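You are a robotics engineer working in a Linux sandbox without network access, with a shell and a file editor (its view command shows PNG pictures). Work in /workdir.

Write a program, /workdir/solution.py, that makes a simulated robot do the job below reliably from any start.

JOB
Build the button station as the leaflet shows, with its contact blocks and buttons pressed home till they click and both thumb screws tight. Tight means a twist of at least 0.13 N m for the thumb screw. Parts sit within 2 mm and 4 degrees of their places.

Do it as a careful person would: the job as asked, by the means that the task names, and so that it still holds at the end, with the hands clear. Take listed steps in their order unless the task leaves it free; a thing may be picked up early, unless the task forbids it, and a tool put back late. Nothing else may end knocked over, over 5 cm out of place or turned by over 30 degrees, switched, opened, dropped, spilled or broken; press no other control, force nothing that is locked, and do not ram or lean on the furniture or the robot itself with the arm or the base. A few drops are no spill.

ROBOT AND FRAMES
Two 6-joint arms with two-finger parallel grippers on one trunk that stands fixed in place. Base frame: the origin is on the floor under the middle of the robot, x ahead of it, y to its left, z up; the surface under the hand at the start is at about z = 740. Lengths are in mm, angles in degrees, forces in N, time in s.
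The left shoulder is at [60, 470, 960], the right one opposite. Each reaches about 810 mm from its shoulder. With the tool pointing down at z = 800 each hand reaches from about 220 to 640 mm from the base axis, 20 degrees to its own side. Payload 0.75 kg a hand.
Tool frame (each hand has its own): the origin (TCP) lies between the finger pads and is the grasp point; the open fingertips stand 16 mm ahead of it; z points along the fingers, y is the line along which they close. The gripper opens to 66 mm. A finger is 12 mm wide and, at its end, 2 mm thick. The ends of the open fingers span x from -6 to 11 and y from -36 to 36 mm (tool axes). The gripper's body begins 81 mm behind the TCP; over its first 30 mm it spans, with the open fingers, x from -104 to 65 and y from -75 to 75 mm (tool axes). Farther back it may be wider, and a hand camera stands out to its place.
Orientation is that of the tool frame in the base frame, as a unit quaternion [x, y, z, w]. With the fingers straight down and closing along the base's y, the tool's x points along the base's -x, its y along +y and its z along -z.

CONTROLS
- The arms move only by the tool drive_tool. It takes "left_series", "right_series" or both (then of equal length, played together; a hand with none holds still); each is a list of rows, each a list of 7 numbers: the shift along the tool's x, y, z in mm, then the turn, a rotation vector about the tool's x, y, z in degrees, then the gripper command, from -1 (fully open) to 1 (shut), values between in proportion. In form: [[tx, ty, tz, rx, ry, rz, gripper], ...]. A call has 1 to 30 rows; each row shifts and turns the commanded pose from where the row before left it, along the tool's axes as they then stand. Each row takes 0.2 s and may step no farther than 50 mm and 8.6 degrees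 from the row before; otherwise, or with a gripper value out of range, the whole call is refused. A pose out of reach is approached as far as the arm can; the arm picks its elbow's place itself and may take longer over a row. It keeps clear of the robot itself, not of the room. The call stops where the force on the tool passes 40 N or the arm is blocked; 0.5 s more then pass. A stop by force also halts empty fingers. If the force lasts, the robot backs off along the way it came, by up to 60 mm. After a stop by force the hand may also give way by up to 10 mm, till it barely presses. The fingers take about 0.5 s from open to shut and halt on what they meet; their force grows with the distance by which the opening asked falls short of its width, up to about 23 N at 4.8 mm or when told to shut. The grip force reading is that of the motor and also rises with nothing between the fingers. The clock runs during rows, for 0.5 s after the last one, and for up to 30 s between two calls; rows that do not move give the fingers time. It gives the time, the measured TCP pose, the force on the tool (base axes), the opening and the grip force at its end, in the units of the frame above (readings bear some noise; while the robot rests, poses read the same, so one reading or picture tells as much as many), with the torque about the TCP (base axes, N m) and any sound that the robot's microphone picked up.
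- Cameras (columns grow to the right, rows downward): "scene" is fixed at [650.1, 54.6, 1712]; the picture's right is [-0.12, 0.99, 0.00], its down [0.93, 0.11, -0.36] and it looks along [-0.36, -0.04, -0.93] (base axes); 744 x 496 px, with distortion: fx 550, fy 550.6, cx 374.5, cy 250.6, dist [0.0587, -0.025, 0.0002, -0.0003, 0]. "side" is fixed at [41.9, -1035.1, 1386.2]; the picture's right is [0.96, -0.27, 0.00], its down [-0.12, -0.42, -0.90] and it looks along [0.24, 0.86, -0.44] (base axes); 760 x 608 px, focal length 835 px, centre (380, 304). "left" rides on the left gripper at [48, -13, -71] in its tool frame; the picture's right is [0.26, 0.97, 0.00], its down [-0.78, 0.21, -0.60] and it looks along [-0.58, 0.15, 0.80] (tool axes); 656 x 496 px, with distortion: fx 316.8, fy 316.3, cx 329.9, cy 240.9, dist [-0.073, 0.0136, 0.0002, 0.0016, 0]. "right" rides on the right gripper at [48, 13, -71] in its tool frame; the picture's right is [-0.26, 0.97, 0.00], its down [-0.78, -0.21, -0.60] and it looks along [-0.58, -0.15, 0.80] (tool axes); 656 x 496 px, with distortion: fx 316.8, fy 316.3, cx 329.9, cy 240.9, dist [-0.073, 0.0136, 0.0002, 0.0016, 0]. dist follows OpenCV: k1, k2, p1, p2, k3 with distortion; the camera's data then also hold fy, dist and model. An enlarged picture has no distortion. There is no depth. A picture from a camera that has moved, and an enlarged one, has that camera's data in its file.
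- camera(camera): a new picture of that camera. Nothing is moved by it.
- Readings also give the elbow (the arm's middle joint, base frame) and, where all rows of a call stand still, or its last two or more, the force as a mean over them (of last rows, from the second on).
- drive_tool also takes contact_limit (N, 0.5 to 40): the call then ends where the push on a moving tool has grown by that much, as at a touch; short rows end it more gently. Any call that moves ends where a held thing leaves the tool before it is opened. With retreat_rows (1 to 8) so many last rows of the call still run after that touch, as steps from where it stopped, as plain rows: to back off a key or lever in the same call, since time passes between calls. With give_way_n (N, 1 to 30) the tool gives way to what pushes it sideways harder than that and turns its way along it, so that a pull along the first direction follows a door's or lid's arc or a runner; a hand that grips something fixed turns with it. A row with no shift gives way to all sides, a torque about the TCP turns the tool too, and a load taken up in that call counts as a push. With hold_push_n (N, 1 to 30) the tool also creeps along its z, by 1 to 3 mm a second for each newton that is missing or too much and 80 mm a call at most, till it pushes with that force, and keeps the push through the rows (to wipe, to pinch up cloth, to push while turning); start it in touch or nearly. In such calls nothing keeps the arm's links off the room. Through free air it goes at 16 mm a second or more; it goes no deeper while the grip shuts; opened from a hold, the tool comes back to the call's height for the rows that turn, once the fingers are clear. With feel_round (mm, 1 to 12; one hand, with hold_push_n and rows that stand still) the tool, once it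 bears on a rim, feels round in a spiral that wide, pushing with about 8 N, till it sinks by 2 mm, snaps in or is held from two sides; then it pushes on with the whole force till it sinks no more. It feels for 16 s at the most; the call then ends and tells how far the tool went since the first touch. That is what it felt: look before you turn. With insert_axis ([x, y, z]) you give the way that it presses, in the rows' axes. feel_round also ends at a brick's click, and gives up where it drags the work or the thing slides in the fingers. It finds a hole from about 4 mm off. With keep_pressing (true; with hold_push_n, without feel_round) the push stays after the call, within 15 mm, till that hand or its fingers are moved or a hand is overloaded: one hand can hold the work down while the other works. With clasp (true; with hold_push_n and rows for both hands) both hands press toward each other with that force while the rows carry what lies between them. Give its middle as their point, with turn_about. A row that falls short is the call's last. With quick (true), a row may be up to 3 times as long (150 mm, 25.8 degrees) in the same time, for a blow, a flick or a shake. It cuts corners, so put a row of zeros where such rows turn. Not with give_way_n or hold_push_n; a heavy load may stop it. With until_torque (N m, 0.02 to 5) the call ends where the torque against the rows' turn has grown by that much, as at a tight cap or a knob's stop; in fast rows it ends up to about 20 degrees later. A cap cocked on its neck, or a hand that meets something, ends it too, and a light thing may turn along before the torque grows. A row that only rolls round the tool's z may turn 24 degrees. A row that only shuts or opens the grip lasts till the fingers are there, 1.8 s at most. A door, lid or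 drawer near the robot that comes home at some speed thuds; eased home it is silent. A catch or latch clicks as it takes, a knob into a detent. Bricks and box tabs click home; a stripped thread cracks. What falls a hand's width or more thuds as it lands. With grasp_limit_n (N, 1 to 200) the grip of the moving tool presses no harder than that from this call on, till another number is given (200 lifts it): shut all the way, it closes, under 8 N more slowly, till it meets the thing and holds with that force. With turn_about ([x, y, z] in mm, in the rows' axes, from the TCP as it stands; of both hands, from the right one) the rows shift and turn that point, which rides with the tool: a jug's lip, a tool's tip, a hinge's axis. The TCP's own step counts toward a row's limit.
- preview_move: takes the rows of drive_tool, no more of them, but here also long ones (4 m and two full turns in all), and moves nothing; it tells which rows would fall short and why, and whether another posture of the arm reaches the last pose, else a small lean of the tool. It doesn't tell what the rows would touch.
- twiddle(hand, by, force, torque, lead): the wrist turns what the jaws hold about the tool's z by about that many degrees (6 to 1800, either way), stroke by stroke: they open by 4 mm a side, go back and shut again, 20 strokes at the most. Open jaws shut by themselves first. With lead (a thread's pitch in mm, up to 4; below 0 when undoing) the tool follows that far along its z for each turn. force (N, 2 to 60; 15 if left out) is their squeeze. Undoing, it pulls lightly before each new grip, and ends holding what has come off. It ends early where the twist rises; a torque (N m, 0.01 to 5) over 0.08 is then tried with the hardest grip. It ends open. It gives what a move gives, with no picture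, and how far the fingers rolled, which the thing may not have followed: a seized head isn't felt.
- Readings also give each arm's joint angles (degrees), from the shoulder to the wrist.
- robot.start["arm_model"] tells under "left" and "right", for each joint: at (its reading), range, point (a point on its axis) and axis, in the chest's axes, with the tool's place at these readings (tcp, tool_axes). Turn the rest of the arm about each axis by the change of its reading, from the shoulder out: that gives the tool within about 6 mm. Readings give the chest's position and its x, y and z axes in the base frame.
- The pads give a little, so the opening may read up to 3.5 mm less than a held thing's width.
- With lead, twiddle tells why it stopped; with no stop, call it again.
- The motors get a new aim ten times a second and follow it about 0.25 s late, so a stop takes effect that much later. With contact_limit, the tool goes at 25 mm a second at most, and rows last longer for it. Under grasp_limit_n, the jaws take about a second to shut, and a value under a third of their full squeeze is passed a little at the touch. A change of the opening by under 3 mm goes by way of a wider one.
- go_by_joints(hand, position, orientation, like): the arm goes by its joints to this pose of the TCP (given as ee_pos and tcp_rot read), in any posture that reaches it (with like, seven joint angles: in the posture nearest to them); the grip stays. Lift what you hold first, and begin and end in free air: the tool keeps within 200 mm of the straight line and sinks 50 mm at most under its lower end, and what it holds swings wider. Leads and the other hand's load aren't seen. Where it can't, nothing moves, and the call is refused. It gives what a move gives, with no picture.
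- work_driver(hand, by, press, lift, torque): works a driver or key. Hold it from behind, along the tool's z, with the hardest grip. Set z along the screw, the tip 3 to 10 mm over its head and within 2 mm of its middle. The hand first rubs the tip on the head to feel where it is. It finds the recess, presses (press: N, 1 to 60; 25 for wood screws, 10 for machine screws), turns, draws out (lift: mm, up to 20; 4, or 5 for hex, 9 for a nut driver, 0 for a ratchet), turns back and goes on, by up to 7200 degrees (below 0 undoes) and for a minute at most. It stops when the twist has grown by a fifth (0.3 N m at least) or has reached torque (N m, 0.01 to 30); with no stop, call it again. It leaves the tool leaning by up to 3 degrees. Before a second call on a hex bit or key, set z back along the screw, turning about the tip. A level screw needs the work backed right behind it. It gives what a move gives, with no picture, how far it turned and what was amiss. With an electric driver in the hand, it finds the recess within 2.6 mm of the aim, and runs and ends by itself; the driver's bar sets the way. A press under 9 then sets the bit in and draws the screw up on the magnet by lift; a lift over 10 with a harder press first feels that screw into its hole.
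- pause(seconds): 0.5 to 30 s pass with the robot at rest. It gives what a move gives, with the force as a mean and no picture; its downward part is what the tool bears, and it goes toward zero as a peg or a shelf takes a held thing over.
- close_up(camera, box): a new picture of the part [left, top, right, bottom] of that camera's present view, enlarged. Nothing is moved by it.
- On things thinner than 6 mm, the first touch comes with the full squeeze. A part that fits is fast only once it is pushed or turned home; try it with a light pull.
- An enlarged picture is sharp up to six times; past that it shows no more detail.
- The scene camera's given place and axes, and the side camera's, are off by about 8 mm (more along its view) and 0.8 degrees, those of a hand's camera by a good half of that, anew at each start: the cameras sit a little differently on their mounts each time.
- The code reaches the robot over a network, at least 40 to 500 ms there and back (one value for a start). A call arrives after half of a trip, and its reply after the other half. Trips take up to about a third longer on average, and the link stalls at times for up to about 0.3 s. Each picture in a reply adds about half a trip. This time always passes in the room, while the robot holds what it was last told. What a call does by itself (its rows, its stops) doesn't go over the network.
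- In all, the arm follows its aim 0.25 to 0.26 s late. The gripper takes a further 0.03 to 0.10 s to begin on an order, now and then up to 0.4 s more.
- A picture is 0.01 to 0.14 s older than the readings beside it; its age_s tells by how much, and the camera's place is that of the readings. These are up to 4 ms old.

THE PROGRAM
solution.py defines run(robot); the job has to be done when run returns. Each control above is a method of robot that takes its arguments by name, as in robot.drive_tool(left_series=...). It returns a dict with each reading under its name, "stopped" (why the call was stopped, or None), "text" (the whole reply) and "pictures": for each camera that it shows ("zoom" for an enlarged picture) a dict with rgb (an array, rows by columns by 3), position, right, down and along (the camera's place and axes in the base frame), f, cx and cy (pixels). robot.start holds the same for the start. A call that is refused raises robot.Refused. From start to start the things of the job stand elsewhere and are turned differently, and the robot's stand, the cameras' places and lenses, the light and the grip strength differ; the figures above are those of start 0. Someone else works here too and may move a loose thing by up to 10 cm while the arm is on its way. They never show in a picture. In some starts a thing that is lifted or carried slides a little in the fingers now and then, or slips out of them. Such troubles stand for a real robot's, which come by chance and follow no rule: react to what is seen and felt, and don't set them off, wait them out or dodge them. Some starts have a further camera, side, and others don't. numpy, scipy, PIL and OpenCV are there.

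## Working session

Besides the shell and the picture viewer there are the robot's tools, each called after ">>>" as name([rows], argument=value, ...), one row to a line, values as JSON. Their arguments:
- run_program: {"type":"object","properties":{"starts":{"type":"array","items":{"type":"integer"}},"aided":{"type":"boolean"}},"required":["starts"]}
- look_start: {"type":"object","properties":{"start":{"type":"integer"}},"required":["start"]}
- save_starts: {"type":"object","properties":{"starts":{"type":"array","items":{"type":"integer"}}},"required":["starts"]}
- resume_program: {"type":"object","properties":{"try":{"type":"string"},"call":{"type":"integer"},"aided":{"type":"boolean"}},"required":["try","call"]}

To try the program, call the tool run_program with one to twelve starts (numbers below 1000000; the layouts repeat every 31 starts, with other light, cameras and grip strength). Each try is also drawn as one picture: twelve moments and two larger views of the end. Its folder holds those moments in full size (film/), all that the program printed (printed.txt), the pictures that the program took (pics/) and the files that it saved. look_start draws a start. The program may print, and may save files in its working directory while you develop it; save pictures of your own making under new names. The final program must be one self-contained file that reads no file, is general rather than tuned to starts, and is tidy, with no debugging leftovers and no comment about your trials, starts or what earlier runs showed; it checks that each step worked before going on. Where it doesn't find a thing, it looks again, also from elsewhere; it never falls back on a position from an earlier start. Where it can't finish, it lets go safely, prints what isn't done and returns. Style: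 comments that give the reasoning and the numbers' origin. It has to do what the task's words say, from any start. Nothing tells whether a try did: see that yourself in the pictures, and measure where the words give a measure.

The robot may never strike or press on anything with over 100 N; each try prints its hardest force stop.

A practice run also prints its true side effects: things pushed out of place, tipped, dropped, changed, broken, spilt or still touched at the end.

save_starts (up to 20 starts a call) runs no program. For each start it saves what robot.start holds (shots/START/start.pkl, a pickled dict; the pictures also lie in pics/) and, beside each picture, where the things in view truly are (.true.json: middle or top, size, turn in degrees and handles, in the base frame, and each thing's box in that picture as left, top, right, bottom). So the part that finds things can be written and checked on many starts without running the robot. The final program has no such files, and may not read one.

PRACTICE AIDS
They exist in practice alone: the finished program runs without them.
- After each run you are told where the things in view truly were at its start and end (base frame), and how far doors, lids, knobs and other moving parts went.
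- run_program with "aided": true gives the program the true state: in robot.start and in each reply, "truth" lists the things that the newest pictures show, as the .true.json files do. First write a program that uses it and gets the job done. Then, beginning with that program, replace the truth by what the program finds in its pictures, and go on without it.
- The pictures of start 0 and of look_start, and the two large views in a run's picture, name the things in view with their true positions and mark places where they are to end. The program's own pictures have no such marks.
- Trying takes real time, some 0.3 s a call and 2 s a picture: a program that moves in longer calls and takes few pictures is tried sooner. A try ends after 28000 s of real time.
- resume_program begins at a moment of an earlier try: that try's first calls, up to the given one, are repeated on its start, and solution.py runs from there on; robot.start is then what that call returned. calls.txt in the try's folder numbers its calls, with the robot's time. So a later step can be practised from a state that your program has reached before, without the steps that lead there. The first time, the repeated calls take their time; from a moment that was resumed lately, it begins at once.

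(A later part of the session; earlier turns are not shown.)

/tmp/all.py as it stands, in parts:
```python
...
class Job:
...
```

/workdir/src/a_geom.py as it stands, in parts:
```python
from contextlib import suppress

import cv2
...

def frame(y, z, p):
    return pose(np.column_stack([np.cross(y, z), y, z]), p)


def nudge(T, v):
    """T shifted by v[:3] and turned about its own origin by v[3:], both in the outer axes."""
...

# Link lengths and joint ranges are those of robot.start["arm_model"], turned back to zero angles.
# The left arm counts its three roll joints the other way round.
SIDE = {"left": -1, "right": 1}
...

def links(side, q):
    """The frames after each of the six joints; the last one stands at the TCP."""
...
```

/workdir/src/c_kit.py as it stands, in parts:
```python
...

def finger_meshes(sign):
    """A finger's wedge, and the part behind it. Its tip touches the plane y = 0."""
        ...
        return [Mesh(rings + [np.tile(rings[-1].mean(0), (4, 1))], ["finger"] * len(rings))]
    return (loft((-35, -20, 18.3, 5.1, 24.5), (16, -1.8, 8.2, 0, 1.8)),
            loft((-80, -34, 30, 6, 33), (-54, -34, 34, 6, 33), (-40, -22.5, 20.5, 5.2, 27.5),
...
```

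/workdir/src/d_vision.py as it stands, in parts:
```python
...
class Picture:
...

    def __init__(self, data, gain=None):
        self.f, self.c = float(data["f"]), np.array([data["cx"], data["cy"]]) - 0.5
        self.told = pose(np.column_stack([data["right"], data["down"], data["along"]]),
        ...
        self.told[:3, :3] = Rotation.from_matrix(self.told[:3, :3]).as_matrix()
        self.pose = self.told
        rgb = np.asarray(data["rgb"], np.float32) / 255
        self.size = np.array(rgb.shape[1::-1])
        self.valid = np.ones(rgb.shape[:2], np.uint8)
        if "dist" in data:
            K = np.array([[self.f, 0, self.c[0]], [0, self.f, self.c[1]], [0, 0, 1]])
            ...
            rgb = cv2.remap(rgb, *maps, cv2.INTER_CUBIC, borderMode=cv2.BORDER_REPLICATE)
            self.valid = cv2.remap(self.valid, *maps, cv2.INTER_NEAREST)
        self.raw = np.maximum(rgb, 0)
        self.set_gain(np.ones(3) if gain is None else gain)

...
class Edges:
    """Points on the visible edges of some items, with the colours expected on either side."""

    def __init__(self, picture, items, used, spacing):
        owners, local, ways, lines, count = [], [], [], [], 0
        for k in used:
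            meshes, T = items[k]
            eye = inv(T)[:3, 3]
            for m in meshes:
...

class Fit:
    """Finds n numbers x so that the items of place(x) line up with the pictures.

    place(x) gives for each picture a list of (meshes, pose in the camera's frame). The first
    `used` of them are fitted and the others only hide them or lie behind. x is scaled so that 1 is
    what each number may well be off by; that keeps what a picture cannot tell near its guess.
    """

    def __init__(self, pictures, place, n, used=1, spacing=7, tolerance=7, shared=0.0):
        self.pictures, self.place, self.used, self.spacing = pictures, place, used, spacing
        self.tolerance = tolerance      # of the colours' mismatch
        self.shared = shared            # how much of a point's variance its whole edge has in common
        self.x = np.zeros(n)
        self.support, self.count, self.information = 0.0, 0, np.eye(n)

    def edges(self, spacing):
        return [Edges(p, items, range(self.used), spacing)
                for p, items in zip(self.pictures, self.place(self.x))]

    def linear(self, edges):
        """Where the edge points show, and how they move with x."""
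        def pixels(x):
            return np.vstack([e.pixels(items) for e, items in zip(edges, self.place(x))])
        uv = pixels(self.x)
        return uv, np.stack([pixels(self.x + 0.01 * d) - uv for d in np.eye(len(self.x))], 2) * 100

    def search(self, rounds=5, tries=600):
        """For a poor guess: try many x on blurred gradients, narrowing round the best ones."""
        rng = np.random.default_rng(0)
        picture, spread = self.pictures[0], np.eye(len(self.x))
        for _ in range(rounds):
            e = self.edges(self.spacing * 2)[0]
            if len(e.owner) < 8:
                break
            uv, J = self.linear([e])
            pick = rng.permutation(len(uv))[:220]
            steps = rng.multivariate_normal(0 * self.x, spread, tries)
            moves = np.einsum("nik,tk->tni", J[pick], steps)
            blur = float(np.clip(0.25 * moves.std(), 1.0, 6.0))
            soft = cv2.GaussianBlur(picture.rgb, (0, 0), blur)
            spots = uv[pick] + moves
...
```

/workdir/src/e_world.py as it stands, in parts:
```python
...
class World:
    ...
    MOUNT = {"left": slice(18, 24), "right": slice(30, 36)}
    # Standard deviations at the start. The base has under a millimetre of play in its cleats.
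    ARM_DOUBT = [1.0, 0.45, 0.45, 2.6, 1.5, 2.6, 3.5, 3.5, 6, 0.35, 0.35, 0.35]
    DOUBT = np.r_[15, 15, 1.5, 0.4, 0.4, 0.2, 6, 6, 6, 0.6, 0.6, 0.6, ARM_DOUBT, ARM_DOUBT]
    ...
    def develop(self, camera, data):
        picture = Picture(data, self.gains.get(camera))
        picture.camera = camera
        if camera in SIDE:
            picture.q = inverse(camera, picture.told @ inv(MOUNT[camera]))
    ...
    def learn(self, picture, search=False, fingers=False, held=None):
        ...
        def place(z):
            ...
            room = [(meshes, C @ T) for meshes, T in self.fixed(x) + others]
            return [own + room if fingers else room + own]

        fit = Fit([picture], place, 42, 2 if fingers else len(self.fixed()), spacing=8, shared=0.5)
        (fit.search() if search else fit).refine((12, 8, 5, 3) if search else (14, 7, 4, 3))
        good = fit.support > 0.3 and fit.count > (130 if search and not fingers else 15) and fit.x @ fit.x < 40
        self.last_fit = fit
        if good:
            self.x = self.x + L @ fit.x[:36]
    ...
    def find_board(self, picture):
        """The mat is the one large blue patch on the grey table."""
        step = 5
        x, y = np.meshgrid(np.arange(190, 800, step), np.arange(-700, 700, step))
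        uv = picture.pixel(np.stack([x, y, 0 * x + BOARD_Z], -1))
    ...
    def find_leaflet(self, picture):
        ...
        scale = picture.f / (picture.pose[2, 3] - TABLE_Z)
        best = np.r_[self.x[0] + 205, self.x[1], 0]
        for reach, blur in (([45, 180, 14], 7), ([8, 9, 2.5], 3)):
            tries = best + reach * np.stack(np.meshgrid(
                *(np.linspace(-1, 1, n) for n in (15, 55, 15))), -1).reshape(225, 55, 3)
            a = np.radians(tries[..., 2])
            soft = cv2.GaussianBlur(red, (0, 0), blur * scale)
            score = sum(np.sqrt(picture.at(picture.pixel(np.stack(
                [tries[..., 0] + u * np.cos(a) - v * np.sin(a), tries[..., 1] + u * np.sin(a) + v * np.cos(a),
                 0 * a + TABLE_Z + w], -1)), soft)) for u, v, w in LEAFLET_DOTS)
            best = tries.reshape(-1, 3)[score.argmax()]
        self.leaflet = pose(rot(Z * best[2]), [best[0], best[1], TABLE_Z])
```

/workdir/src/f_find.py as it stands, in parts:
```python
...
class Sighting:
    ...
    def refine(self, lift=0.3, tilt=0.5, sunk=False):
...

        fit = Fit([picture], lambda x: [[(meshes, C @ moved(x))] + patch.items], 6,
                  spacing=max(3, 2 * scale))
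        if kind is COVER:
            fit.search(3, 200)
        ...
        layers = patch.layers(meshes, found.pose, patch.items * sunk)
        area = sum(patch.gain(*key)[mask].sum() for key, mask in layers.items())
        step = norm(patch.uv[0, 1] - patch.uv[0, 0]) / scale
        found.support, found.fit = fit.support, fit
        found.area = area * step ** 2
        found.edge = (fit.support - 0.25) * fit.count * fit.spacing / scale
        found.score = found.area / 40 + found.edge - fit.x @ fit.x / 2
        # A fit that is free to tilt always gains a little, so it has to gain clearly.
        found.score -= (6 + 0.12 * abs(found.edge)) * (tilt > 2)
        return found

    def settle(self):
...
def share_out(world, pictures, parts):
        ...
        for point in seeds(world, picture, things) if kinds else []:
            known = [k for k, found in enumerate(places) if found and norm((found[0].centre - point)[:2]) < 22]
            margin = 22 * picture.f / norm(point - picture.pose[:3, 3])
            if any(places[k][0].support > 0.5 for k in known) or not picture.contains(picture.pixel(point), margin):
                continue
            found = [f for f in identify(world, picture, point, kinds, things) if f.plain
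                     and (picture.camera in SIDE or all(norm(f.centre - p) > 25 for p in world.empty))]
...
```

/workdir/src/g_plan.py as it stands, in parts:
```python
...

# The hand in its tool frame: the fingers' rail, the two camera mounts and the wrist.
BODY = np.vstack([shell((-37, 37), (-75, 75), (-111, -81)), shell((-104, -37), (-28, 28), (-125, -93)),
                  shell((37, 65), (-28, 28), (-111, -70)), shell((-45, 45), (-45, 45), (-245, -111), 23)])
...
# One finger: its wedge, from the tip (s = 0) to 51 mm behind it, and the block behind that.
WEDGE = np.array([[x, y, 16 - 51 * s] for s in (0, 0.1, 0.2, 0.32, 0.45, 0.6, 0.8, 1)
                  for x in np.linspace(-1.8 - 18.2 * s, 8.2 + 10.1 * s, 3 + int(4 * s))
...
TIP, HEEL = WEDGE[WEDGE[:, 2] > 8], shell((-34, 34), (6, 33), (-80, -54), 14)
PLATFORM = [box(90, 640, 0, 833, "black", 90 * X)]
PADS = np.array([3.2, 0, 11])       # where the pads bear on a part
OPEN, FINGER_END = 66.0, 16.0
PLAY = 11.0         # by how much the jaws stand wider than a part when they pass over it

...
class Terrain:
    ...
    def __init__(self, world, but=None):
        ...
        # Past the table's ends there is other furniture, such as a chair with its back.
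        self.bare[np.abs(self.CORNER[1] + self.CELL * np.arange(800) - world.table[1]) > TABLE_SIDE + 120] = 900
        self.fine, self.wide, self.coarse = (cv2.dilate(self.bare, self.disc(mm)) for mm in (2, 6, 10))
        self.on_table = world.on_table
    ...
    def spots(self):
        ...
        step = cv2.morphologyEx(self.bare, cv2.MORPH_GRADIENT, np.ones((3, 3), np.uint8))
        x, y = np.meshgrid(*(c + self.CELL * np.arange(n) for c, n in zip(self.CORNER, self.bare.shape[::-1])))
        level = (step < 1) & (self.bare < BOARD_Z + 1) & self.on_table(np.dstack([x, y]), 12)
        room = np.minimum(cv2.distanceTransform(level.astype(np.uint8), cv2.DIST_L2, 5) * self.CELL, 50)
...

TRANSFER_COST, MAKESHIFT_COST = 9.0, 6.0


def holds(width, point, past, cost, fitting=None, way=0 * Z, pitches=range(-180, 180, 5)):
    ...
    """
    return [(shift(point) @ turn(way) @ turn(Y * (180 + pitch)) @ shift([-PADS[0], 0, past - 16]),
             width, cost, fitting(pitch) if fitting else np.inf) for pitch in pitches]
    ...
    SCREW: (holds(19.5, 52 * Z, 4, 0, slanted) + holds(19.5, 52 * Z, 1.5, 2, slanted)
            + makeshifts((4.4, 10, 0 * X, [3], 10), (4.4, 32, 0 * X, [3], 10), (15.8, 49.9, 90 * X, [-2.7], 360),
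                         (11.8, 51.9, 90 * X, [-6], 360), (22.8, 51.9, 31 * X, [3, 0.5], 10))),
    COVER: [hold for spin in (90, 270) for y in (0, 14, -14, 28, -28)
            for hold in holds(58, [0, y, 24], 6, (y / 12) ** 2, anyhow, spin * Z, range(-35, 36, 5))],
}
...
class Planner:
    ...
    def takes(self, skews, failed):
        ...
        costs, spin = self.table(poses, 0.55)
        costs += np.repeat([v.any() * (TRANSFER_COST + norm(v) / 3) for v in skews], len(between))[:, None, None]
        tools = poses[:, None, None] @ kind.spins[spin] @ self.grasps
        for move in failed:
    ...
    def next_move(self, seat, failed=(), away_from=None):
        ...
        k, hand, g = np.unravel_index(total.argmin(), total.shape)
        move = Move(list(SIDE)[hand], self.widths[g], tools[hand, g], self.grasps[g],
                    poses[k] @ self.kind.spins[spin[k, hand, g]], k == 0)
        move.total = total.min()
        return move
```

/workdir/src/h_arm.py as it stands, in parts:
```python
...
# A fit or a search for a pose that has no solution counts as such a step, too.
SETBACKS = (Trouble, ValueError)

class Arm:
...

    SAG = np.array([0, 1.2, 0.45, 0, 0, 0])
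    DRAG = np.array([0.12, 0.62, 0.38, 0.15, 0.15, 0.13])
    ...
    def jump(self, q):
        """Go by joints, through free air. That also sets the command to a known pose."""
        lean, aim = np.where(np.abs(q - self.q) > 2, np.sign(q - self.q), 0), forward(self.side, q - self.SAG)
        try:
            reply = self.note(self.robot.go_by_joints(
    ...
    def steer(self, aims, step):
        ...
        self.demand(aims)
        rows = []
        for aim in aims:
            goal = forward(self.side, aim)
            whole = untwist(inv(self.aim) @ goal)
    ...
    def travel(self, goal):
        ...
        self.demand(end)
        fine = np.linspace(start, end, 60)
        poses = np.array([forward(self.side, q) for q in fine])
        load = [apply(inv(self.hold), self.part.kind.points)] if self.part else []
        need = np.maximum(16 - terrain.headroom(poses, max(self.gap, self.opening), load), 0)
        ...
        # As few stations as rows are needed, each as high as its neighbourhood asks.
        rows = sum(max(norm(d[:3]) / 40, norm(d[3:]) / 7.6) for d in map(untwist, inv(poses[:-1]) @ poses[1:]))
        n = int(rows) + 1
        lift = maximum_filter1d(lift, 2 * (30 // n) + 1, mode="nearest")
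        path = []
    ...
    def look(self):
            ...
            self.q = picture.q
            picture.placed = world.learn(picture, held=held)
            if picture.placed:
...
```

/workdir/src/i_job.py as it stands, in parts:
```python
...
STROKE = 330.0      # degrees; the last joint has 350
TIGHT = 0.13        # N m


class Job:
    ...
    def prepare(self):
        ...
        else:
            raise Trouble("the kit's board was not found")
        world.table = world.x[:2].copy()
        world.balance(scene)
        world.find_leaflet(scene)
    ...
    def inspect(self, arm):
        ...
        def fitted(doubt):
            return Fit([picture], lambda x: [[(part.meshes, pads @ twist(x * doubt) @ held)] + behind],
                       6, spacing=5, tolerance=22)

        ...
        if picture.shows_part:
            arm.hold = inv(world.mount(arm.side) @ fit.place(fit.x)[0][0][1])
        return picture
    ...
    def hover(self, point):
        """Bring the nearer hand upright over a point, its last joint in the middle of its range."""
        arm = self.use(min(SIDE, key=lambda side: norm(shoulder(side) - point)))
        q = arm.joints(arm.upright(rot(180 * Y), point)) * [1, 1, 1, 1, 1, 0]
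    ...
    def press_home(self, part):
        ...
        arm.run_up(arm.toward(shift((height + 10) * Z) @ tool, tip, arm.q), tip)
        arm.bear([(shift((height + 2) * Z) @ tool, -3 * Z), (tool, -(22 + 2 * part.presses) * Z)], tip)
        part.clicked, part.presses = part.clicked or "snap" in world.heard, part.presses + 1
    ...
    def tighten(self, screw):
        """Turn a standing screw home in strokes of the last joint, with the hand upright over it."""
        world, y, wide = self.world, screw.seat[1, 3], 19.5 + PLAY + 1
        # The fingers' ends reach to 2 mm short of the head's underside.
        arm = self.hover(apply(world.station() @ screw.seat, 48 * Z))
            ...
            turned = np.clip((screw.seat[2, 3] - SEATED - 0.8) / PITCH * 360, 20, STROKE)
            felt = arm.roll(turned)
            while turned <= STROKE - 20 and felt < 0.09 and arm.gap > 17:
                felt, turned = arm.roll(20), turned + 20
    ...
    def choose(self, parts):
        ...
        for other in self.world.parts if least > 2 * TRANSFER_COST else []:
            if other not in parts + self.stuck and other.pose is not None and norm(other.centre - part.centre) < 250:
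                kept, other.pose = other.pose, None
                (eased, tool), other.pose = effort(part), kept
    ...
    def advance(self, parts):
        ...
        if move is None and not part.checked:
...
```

View /workdir/view/a.png

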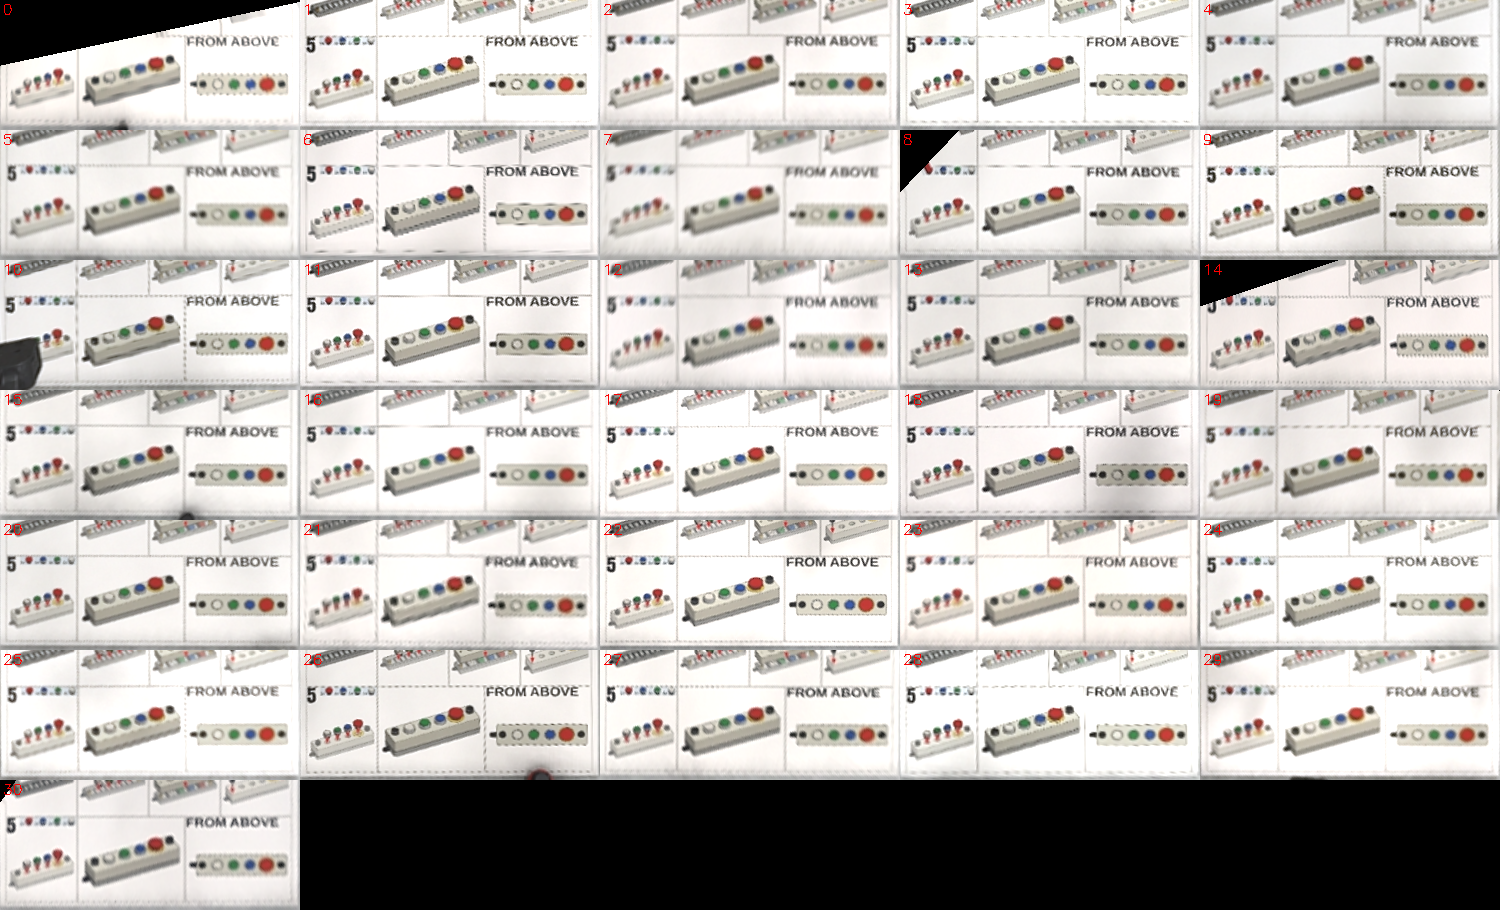

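```bash
cd /workdir; export OMP_NUM_THREADS=1; cat > /tmp/t1.py <<'EOF'
exec(open('/workdir/dev/ed.py').read())
import re
a=E('src/a_geom.py')
a.rep('from contextlib import suppress\n','''"""Builds the button station: four contact blocks, the cover, two thumb screws, four buttons.

The arms are soft and their readings are some millimetres and degrees off, while the parts fit
within tenths of a millimetre. So the program relies on what it sees:

- It has a shape for each thing, and finds poses by fitting the shapes' edges to pictures.
- Each picture of the board also corrects its idea of where the hands and cameras truly are.
- A planner picks the hand and the grasp, and has a part set down and taken anew if it lies badly.
- A part is lined up by a picture that shows both it and its place, and goes in corner first.
- Clicks, heights seen in pictures and the twist at the wrist tell whether a step has worked.
- Each step starts from what is known by then, so a part that has slipped or been moved is
  simply looked for again.

Lengths are in mm, angles in degrees and forces in N.
"""

from contextlib import suppress
''')
a.rep('''def frame(y, z, p):
    return pose(np.column_stack([np.cross(y, z), y, z]), p)


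''','')

v=E('src/d_vision.py')
v.rep('''    def __init__(self, data, gain=None):
        self.f, self.c''','''    def __init__(self, camera, data, gain):
        self.camera = camera
        self.f, self.c''')
v.rep('''        self.pose = self.told
''','''        self.pose = self.told       # where the camera truly was, as far as that is known
        # Of a hand's picture: the joint readings, the opening and the tool's true pose.
        self.q = self.gap = self.tool = None
        self.shows_board = self.shows_part = False
''')
v.rep('''        self.valid = np.ones(rgb.shape[:2], np.uint8)
''','')
v.rep('''            self.valid = cv2.remap(self.valid, *maps, cv2.INTER_NEAREST)
''','')
v.rep('self.set_gain(np.ones(3) if gain is None else gain)','self.set_gain(gain)')
v.rep('''    """Points on the visible edges of some items, with the colours expected on either side."""
''','''    """Points on the visible edges of the first few items, and the colours expected on either side."""
''')
v.rep('''        for k in used:
            meshes, T = items[k]
''','''        for k, (meshes, T) in enumerate(items[:used]):
''')
v.between('class Fit:',None,'''class Fit:
    """Finds n numbers x so that the items of place(x) line up with the picture.

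    place(x) gives a list of (meshes, pose in the camera's frame). The first `used` of them are
    fitted and the others only hide them or lie behind. x is scaled so that 1 is what each number
    may well be off by; that keeps what a picture cannot tell near its guess.
    """

    def __init__(self, picture, place, n, used=1, spacing=7, tolerance=7, shared=0.0):
        self.picture, self.place, self.used, self.spacing = picture, place, used, spacing
        self.tolerance = tolerance      # of the colours' mismatch
        self.shared = shared            # how much of a point's variance its whole edge has in common
        self.x, self.information = np.zeros(n), np.eye(n)
        self.count, self.support = 0, 0.0       # how many edge points should show, and what share does

    def edges(self, spacing):
        return Edges(self.picture, self.place(self.x), self.used, spacing)

    def linear(self, edges):
        """Where the edge points show, and how they move with x."""
        uv = edges.pixels(self.place(self.x))
        near = [edges.pixels(self.place(self.x + 0.01 * d)) for d in np.eye(len(self.x))]
        return uv, np.stack([moved - uv for moved in near], 2) * 100

    def search(self, rounds=5, tries=600):
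        """For a poor guess: try many x on blurred gradients, narrowing round the best ones."""
        rng = np.random.default_rng(0)
        picture, spread = self.picture, np.eye(len(self.x))
        for _ in range(rounds):
            e = self.edges(self.spacing * 2)
            if len(e.owner) < 8:
                break
            uv, J = self.linear(e)
            pick = rng.permutation(len(uv))[:220]
            steps = rng.multivariate_normal(0 * self.x, spread, tries)
            moves = np.einsum("nik,tk->tni", J[pick], steps)
            blur = float(np.clip(0.25 * moves.std(), 1.0, 6.0))
            soft = cv2.GaussianBlur(picture.rgb, (0, 0), blur)
            spots = uv[pick] + moves
            a, b = (picture.at(spots + k * 1.3 * blur * e.across[pick], soft) for k in (-1, 1))
            agree = np.clip(((b - a) * e.step[pick]).sum(-1) / (e.step[pick] ** 2).sum(-1), -0.1, 0.5)
            unlike = mismatch(a, e.sides[0, pick]) + mismatch(b, e.sides[1, pick])
            score = (agree / (1 + unlike / 10) * picture.contains(spots)).mean(1)
            score *= np.exp(-0.01 * ((self.x + steps) ** 2).sum(1))
            best = steps[np.argsort(-score)[:tries // 25]]
            self.x = self.x + best[:5].mean(0)
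            spread = np.cov(best.T) + 0.1 * spread
        return self

    def refine(self, reaches):
        """Robust least squares on the edges found within a shrinking reach (pixels)."""
        for reach in reaches:
            edges = self.edges(self.spacing)
            self.count = len(edges.owner)
            if self.count < 6:
                self.support = 0.0
                break
            uv, J = self.linear(edges)
            offset, quality = edges.match(uv, reach, self.tolerance)
            A = np.einsum("ni,nik->nk", edges.across, J)
            # An edge is good to half a pixel, and the shapes to a fifth of a millimetre.
            sigma = np.hypot(0.5, 0.2 * self.picture.f / edges.depth)
            _, starts, line = np.unique(edges.line, return_index=True, return_inverse=True)
            step, scaled = 0 * self.x, A / sigma[:, None]
            for width in np.geomspace(reach, 1.5, 6):
                miss = offset - A @ step
                weight = quality / (1 + (miss / np.maximum(width, 1.5 * sigma)) ** 2) ** 2
                # Neighbouring points err alike, so each counts for a quarter only.
                w = 0.25 * weight[:, None]
                # And however many points an edge has, it may be off as a whole.
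                common = (np.add.reduceat(self.shared * w * scaled, starts)
                          / (1 + np.add.reduceat(self.shared * w, starts)))
                W = ((scaled - common[line]) * w).T / sigma
                self.information = W @ A + np.eye(len(step))
                step = np.linalg.solve(self.information, W @ offset - self.x)
            self.x = self.x + step
            self.support = float(weight.mean())
            self.detail = edges, uv + J @ step, offset - A @ step, weight  # dev
        return self
''')

w=E('src/e_world.py')
w.rep('''        picture = Picture(data, self.gains.get(camera))
        picture.camera = camera
''','''        picture = Picture(camera, data, self.gains.get(camera, np.ones(3)))
''')
w.rep('return [own + room if fingers else room + own]','return own + room if fingers else room + own')
w.rep('Fit([picture], place,','Fit(picture, place,')
w.rep('''        good = fit.support > 0.3 and fit.count > (130 if search and not fingers else 15) and fit.x @ fit.x < 40
        self.last_fit = fit
''','''        # A wide search may find a few edges to suit it anywhere, so it needs many.
        enough = fit.count > (130 if search and not fingers else 15)
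        good = enough and fit.support > 0.3 and fit.x @ fit.x < 40
        self.last_fit = fit  # dev
''')
w.rep('''            a = np.radians(tries[..., 2])
            soft = cv2.GaussianBlur(red, (0, 0), blur * scale)
            score = sum(np.sqrt(picture.at(picture.pixel(np.stack(
                [tries[..., 0] + u * np.cos(a) - v * np.sin(a), tries[..., 1] + u * np.sin(a) + v * np.cos(a),
                 0 * a + TABLE_Z + w], -1)), soft)) for u, v, w in LEAFLET_DOTS)
''','''            x, y, a = tries[..., 0], tries[..., 1], np.radians(tries[..., 2])
            dots = [np.stack([x + u * np.cos(a) - v * np.sin(a), y + u * np.sin(a) + v * np.cos(a),
                              0 * a + TABLE_Z + w], -1) for u, v, w in LEAFLET_DOTS]
            soft = cv2.GaussianBlur(red, (0, 0), blur * scale)
            score = sum(np.sqrt(picture.at(picture.pixel(dot), soft)) for dot in dots)
''')

f=E('src/f_find.py')
f.rep('''        fit = Fit([picture], lambda x: [[(meshes, C @ moved(x))] + patch.items], 6,
                  spacing=max(3, 2 * scale))
''','''        fit = Fit(picture, lambda x: [(meshes, C @ moved(x))] + patch.items, 6, spacing=max(3, 2 * scale))
''')
f.between('        area = sum(patch.gain(*key)','        return found\n','''        step = norm(patch.uv[0, 1] - patch.uv[0, 0]) / scale
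        # The evidence: the area (square mm) that its colours explain, and the edges (mm) that show.
        area = sum(patch.gain(*key)[mask].sum() for key, mask in layers.items()) * step ** 2
        edge = (fit.support - 0.25) * fit.count * fit.spacing / scale
        found.support, found.score = fit.support, area / 40 + edge - fit.x @ fit.x / 2
        found.fit = fit  # dev
        # A fit that is free to tilt always gains a little, so it has to gain clearly.
        found.score -= (6 + 0.12 * abs(edge)) * (tilt > 2)
''')
f.rep('''            known = [k for k, found in enumerate(places) if found and norm((found[0].centre - point)[:2]) < 22]
            margin = 22 * picture.f / norm(point - picture.pose[:3, 3])
            if any(places[k][0].support > 0.5 for k in known) or not picture.contains(picture.pixel(point), margin):
                continue
''','''            known = any(f and f[0].support > 0.5 and norm((f[0].centre - point)[:2]) < 22 for f in places)
            margin = 22 * picture.f / norm(point - picture.pose[:3, 3])
            if known or not picture.contains(picture.pixel(point), margin):
                continue
''')

g=E('src/g_plan.py')
g.rep('''        move = Move(list(SIDE)[hand], self.widths[g], tools[hand, g], self.grasps[g],
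                    poses[k] @ self.kind.spins[spin[k, hand, g]], k == 0)
        move.total = total.min()
        return move
''','''        Move.total = total.min()  # dev
        return Move(list(SIDE)[hand], self.widths[g], tools[hand, g], self.grasps[g],
                    poses[k] @ self.kind.spins[spin[k, hand, g]], k == 0)
''')
g.rep('shift([-PADS[0], 0, past - 16])','shift([-PADS[0], 0, past - FINGER_END])')
g.rep('''OPEN, FINGER_END = 66.0, 16.0
''','')
g.rep('[[x, y, 16 - 51 * s] for s in','[[x, y, FINGER_END - 51 * s] for s in')
g.rep('''        self.bare[np.abs(self.CORNER[1] + self.CELL * np.arange(800) - world.table[1]) > TABLE_SIDE + 120] = 900
''','''        y = self.CORNER[1] + self.CELL * np.arange(len(self.bare))
        self.bare[np.abs(y - world.table[1]) > TABLE_SIDE + 120] = 900
''')
g.rep('''        x, y = np.meshgrid(*(c + self.CELL * np.arange(n) for c, n in zip(self.CORNER, self.bare.shape[::-1])))
''','''        x, y = self.CORNER[:, None, None] + self.CELL * np.indices(self.bare.shape)[::-1]
''')
g.rep('''            + makeshifts((4.4, 10, 0 * X, [3], 10), (4.4, 32, 0 * X, [3], 10), (15.8, 49.9, 90 * X, [-2.7], 360),
                         (11.8, 51.9, 90 * X, [-6], 360), (22.8, 51.9, 31 * X, [3, 0.5], 10))),
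''','''            + makeshifts((4.4, 10, 0 * X, [3], 10), (4.4, 32, 0 * X, [3], 10),
                         (15.8, 49.9, 90 * X, [-2.7], 360), (11.8, 51.9, 90 * X, [-6], 360),
                         (22.8, 51.9, 31 * X, [3, 0.5], 10))),
''')
g.rep('''        costs += np.repeat([v.any() * (TRANSFER_COST + norm(v) / 3) for v in skews], len(between))[:, None, None]
''','''        askew = [v.any() * (TRANSFER_COST + norm(v) / 3) for v in skews]
        costs += np.repeat(askew, len(between))[:, None, None]
''')
k=E('src/c_kit.py')
k.rep('''def finger_meshes(sign):''','''OPEN, FINGER_END = 66.0, 16.0       # the widest opening, and how far the fingertips stand past the TCP


def finger_meshes(sign):''')
k.rep('(16, -1.8, 8.2, 0, 1.8)','(FINGER_END, -1.8, 8.2, 0, 1.8)')

h=E('src/h_arm.py')
h.s=h.s.replace('picture.placed','picture.shows_board'); open(h.p,'w').write(h.s)
h.rep('''        lean, aim = np.where(np.abs(q - self.q) > 2, np.sign(q - self.q), 0), forward(self.side, q - self.SAG)
''','''        lean = np.where(np.abs(q - self.q) > 2, np.sign(q - self.q), 0)
        aim = forward(self.side, q - self.SAG)
''')
h.rep('''        rows = sum(max(norm(d[:3]) / 40, norm(d[3:]) / 7.6) for d in map(untwist, inv(poses[:-1]) @ poses[1:]))
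        n = int(rows) + 1
''','''        steps = map(untwist, inv(poses[:-1]) @ poses[1:])
        n = int(sum(max(norm(d[:3]) / 40, norm(d[3:]) / 7.6) for d in steps)) + 1
''')
h.rep('''        fine = np.linspace(start, end, 60)
        poses = np.array([forward(self.side, q) for q in fine])
''','''        poses = np.array([forward(self.side, q) for q in np.linspace(start, end, 60)])
''')

j=E('src/i_job.py')
j.s=j.s.replace('picture.placed','picture.shows_board')
j.rep('''        else:
            raise Trouble("the kit's board was not found")
''','''        else:
            # The hands' cameras looked down on the table too, before the arms were parked.
            if not any(world.find_board(world.develop(side, start[side])) for side in SIDE):
                raise Trouble("the kit's board was not found")
''')
j.rep('''            return Fit([picture], lambda x: [[(part.meshes, pads @ twist(x * doubt) @ held)] + behind],
''','''            return Fit(picture, lambda x: [(part.meshes, pads @ twist(x * doubt) @ held)] + behind,
''')
j.rep('fit.place(fit.x)[0][0][1]','fit.place(fit.x)[0][1]')
j.rep('''            if other not in parts + self.stuck and other.pose is not None and norm(other.centre - part.centre) < 250:
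''','''            movable = other not in parts + self.stuck and other.pose is not None
            if movable and norm(other.centre - part.centre) < 250:
''')
j.rep('''            return self.examine(part, self.use(min(SIDE, key=lambda side: norm(shoulder(side) - part.centre))))
''','''            return self.examine(part, self.use(nearer_side(part.centre)))
''')
j.rep('arm = self.use(min(SIDE, key=lambda side: norm(shoulder(side) - point)))','arm = self.use(nearer_side(point))')
j.rep('''        goals = [part.kind.resting(hanging[:3, :3], spot[:2], spot[2]) for spot, _ in Terrain(self.world).spots()]
''','''        goals = [part.kind.resting(hanging[:3, :3], spot[:2], spot[2])
                 for spot, _ in Terrain(self.world).spots()]
''')
j.rep('''                    part.done, part.clicked, part.presses = part.done and part.kind in (COVER, SCREW), False, 0
''','''                    part.done = part.done and part.kind in (COVER, SCREW)
                    part.clicked, part.presses = False, 0
''')
j.rep('''                    self.log_trouble(trouble)
''','''                    print(f"Setback: {trouble}.")
                    self.log_trouble(trouble)
''')
j.s=re.sub(r'(?m)^( +self\.(?:log_\w+\(|last = ).*)$',r'\1  # dev',j.s); open(j.p,'w').write(j.s)
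a=E('src/a_geom.py')
a.rep('''def links(side, q):''','''def nearer_side(point):
    return min(SIDE, key=lambda side: norm(shoulder(side) - point))


def links(side, q):''')
EOF
python /tmp/t1.py && cat > dev/final.sh <<'EOF'
#!/bin/bash
cd /workdir; cat src/[a-z]_*.py | grep -v '  # dev$' > ${1:-solution.py}; python -m py_compile ${1:-solution.py} && wc -l ${1:-solution.py}
EOF
bash dev/final.sh /tmp/final.py; python dev/unused.py /tmp/final.py; awk 'length>110{print FILENAME":"FNR": "length": "$0}' /tmp/final.py; grep -n 'log_\|\.last\|detail\|\.total\|\.fit\b' /tmp/final.py; grep -n "refine()" /tmp/final.py
```

```text
2330 /tmp/final.py
1037:    found = sorted((f.refine() for f in found), key=lambda f: -f.score)
```

```bash
cd /workdir; export OMP_NUM_THREADS=1; cat > dev/eq.py <<'EOF'
import glob,pickle,sys,numpy as np,time
def load(files):
    g={}
    exec(compile(''.join(open(f).read() for f in files),'x','exec'),g); return g
A=load(sorted(glob.glob('/tmp/src_034/[a-z]_*.py'))); B=load(['/tmp/final.py'])
def go(g,k):
    st=pickle.load(open(f'/workdir/shots/{k}/start.pkl','rb'))
    class R: start=st
    job=g['Job'](R); w=job.world
    p=w.develop('scene',st['pictures']['scene']); out=[w.find_board(p)]; w.table=w.x[:2].copy(); w.balance(p); w.find_leaflet(p); w.P=np.diag(w.DOUBT**2)
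    for s in ('left','right'):
        h=w.develop(s,st['pictures'][s]); w.balance(h); out+= [w.find_fingers(h), w.learn(h,search=True)]
    g['share_out'](w,[p],[w.cover]); g['share_out'](w,[p,h],[q for q in w.parts if q is not w.cover])
    out=np.r_[out,w.x,w.leaflet.ravel(),np.concatenate([(q.pose if q.pose is not None else np.zeros((4,4))).ravel() for q in w.parts])]
    for q in (w.blocks[0],w.cover,w.screws[0],w.buttons[1]):
        if q.pose is not None:
            m=g['Planner'](w,q).next_move(w.station()@job.seat(q))
            if m: out=np.r_[out,m.take.ravel(),m.goal.ravel()]
    return out
for k in map(int,sys.argv[1:]):
    t=time.time(); a,b=go(A,k),go(B,k); print(k,len(a),len(b),np.abs(a-b).max(),round(time.time()-t),flush=True)
EOF
python dev/eq.py 0 3 7 12 > /tmp/eq1.txt 2>&1 &
cat > dev/hb.py <<'EOF'
exec(open('/workdir/dev/lib.py').read())
for k in range(31):
    st=pickle.load(open(f'/workdir/shots/{k}/start.pkl','rb'))
    class R: start=st
    t=[t for t in json.load(open(f'/workdir/shots/{k}/pics/000_scene.true.json'))['things'] if t['name']=='station kit board'][0]
    out=[]
    for s in SIDE:
        w=Job(R).world; ok=w.find_board(w.develop(s,st['pictures'][s])); out.append((round(ok,2),(w.x[:2]-t['centre'][:2]).round().tolist()))
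    print(k,out,flush=True)
EOF
python dev/hb.py; wait; cat /tmp/eq1.txt
```

```text
0 [(np.float64(0.64), [-12.0, -3.0]), (np.float64(0.7), [-21.0, 8.0])]
1 [(0.0, [-170.0, -455.0]), (np.float64(0.67), [-24.0, 10.0])]
2 [(np.float64(0.72), [-4.0, -7.0]), (0.0, [-160.0, 465.0])]
3 [(np.float64(0.61), [-20.0, -24.0]), (np.float64(0.74), [-12.0, -2.0])]
4 [(np.float64(0.7), [1.0, -5.0]), (np.float64(0.74), [-13.0, 13.0])]
5 [(np.float64(0.68), [-19.0, -5.0]), (np.float64(0.7), [-6.0, 4.0])]
6 [(np.float64(0.72), [-3.0, 3.0]), (np.float64(0.76), [-6.0, 7.0])]
7 [(0.0, [-115.0, -460.0]), (np.float64(0.74), [-3.0, -2.0])]
8 [(np.float64(0.0), [-125.0, -105.0]), (np.float64(0.75), [-21.0, 4.0])]
9 [(np.float64(0.72), [-8.0, 2.0]), (np.float64(0.62), [-17.0, -4.0])]
10 [(np.float64(0.72), [-17.0, -25.0]), (0.0, [-70.0, 465.0])]
11 [(np.float64(0.71), [1.0, 2.0]), (0.0, [-100.0, -10.0])]
12 [(0.0, [-150.0, -450.0]), (np.float64(0.76), [-2.0, -8.0])]
13 [(np.float64(0.74), [-3.0, 6.0]), (np.float64(0.69), [-2.0, 2.0])]
14 [(0.0, [-150.0, -440.0]), (np.float64(0.78), [2.0, 1.0])]
15 [(np.float64(0.66), [-4.0, -8.0]), (np.float64(0.75), [-3.0, -6.0])]
16 [(np.float64(0.75), [-3.0, -3.0]), (np.float64(0.35), [-87.0, 0.0])]
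17 [(np.float64(0.74), [-26.0, -19.0]), (np.float64(0.36), [-78.0, -1.0])]
18 [(np.float64(0.75), [-3.0, 1.0]), (np.float64(0.64), [0.0, -4.0])]
19 [(0.0, [-75.0, 0.0]), (np.float64(0.75), [-11.0, 5.0])]
20 [(np.float64(0.73), [2.0, -0.0]), (np.float64(0.7), [0.0, 5.0])]
21 [(np.float64(0.72), [-18.0, -9.0]), (np.float64(0.72), [-17.0, 13.0])]
22 [(np.float64(0.68), [-5.0, 5.0]), (np.float64(0.66), [-21.0, 7.0])]
23 [(np.float64(0.69), [-9.0, -4.0]), (np.float64(0.71), [-25.0, 6.0])]
24 [(np.float64(0.68), [-18.0, -13.0]), (np.float64(0.36), [-86.0, 8.0])]
25 [(np.float64(0.68), [6.0, -3.0]), (0.0, [-130.0, 430.0])]
26 [(np.float64(0.7), [-7.0, -9.0]), (np.float64(0.74), [-6.0, 5.0])]
27 [(np.float64(0.75), [-18.0, -5.0]), (0.0, [-215.0, 365.0])]
28 [(np.float64(0.64), [-14.0, 1.0]), (np.float64(0.79), [-3.0, 8.0])]
29 [(np.float64(0.65), [-8.0, -5.0]), (0.0, [-55.0, -20.0])]
30 [(np.float64(0.77), [-5.0, -5.0]), (0.0, [-150.0, 25.0])]
0 361 361 0.0 52
3 329 329 0.0 32
7 361 361 0.0 26
12 361 361 0.0 36
```

```bash
cd /workdir; export OMP_NUM_THREADS=1; cat > /tmp/t2.py <<'EOF'
exec(open('/workdir/dev/ed.py').read())
a=E('src/a_geom.py')
a.rep('''# Link lengths and joint ranges are those of robot.start["arm_model"], turned back to zero angles.
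''','''# Shoulders, links and joint ranges are those of robot.start["arm_model"], turned back to zero angles.
''')
w=E('src/e_world.py')
w.rep('''    # Standard deviations at the start. The base has under a millimetre of play in its cleats.
''','''    # Standard deviations before any picture. By the robot's description the fixed camera is off by
    # 8 mm and 0.8 degrees, a hand's by half of that, and a hand by 2 to 6 degrees, which is mostly
    # the wrist's. The base has under a millimetre of play in its cleats.
''')
w.rep('''        good = enough and fit.support > 0.3 and fit.x @ fit.x < 40
''','''        # A fit that needs a change of over six standard deviations has caught the wrong edges.
        good = enough and fit.support > 0.3 and fit.x @ fit.x < 40
''')
w.rep('''        step = 5
        x, y = np.meshgrid''','''        # Try it in steps of 5 mm, wherever the arms could reach it.
        step = 5
        x, y = np.meshgrid''')
w.rep('''        best = np.r_[self.x[0] + 205, self.x[1], 0]
''','''        # It faces the robot from somewhere along the board's far edge; first coarsely, then finely.
        best = np.r_[self.x[0] + 205, self.x[1], 0]
''')
g=E('src/g_plan.py')
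g.rep('''# The hand in its tool frame: the fingers' rail, the two camera mounts and the wrist.
''','''# The hand in its tool frame, after the robot's description: the fingers' rail, the two camera mounts
# and the wrist.
''')
g.rep('''PLATFORM = [box(90, 640, 0, 833, "black", 90 * X)]
''','''PLATFORM = [box(90, 640, 0, 833, "black", 90 * X)]      # on which the arms stand
''')
g.rep('''TRANSFER_COST, MAKESHIFT_COST = 9.0, 6.0
''','''# Costs weigh risks; 1 is as bad as putting a block in with the hand 10 degrees aslant. Setting a
# part down and taking it anew is worth it only to avoid a really poor hold or posture.
TRANSFER_COST, MAKESHIFT_COST = 9.0, 6.0
''')
h=E('src/h_arm.py')
h.rep('''SETBACKS = (Trouble, ValueError)''','''SETBACKS = (Trouble, ValueError, cv2.error)''')
h.rep('''    SAG = np.array([0, 1.2''','''    # Degrees: the mean of reading less aim for a joint that comes from either side, and half the spread.
    SAG = np.array([0, 1.2''')
h.rep('''        rows = []
        for aim in aims:
''','''        # A call may have 30 rows of up to 50 mm and 8.6 degrees.
        rows = []
        for aim in aims:
''')
j=E('src/i_job.py')
j.rep('''        arm.bear([(shift((height + 2) * Z) @ tool, -3 * Z),''','''        # 22 to 32 N is well over what a latch needs, and under the 40 N at which the robot stops.
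        arm.bear([(shift((height + 2) * Z) @ tool, -3 * Z),''')
j.rep('''TIGHT = 0.13        # N m
''','''TIGHT = 0.13        # N m, as the job asks
''')
j.rep('''        world, y, wide = self.world, screw.seat[1, 3], 19.5 + PLAY + 1
''','''        world, y = self.world, screw.seat[1, 3]
        wide = 19.5 + PLAY + 1      # the opening at which the jaws swing clear round the head
''')
j.rep('''            felt = arm.roll(turned)
''','''            # A free thread takes next to no twist, so 0.09 N m means that the collar has come down.
            felt = arm.roll(turned)
''')
j.rep('''            troubles = 0
            for _ in range''','''            # A part needs three to ten steps; the limits leave room for many setbacks, and then end it.
            troubles = 0
            for _ in range''')
EOF
python /tmp/t2.py; bash dev/final.sh; python dev/unused.py solution.py; awk 'length>110{print FILENAME":"FNR": "length": "$0}' solution.py; grep -n -i 'truth\|aided\|open(\|pickle\|earlier run\|trial' solution.py; grep -n '#' solution.py | cut -c1-125 | grep -v -- '-----' | wc -l; cp solution.py /tmp/final_v1.py; md5sum solution.py
```

```text
2344 solution.py
148
a173d871a1ff82daabdf78106e67eecf  solution.py
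```

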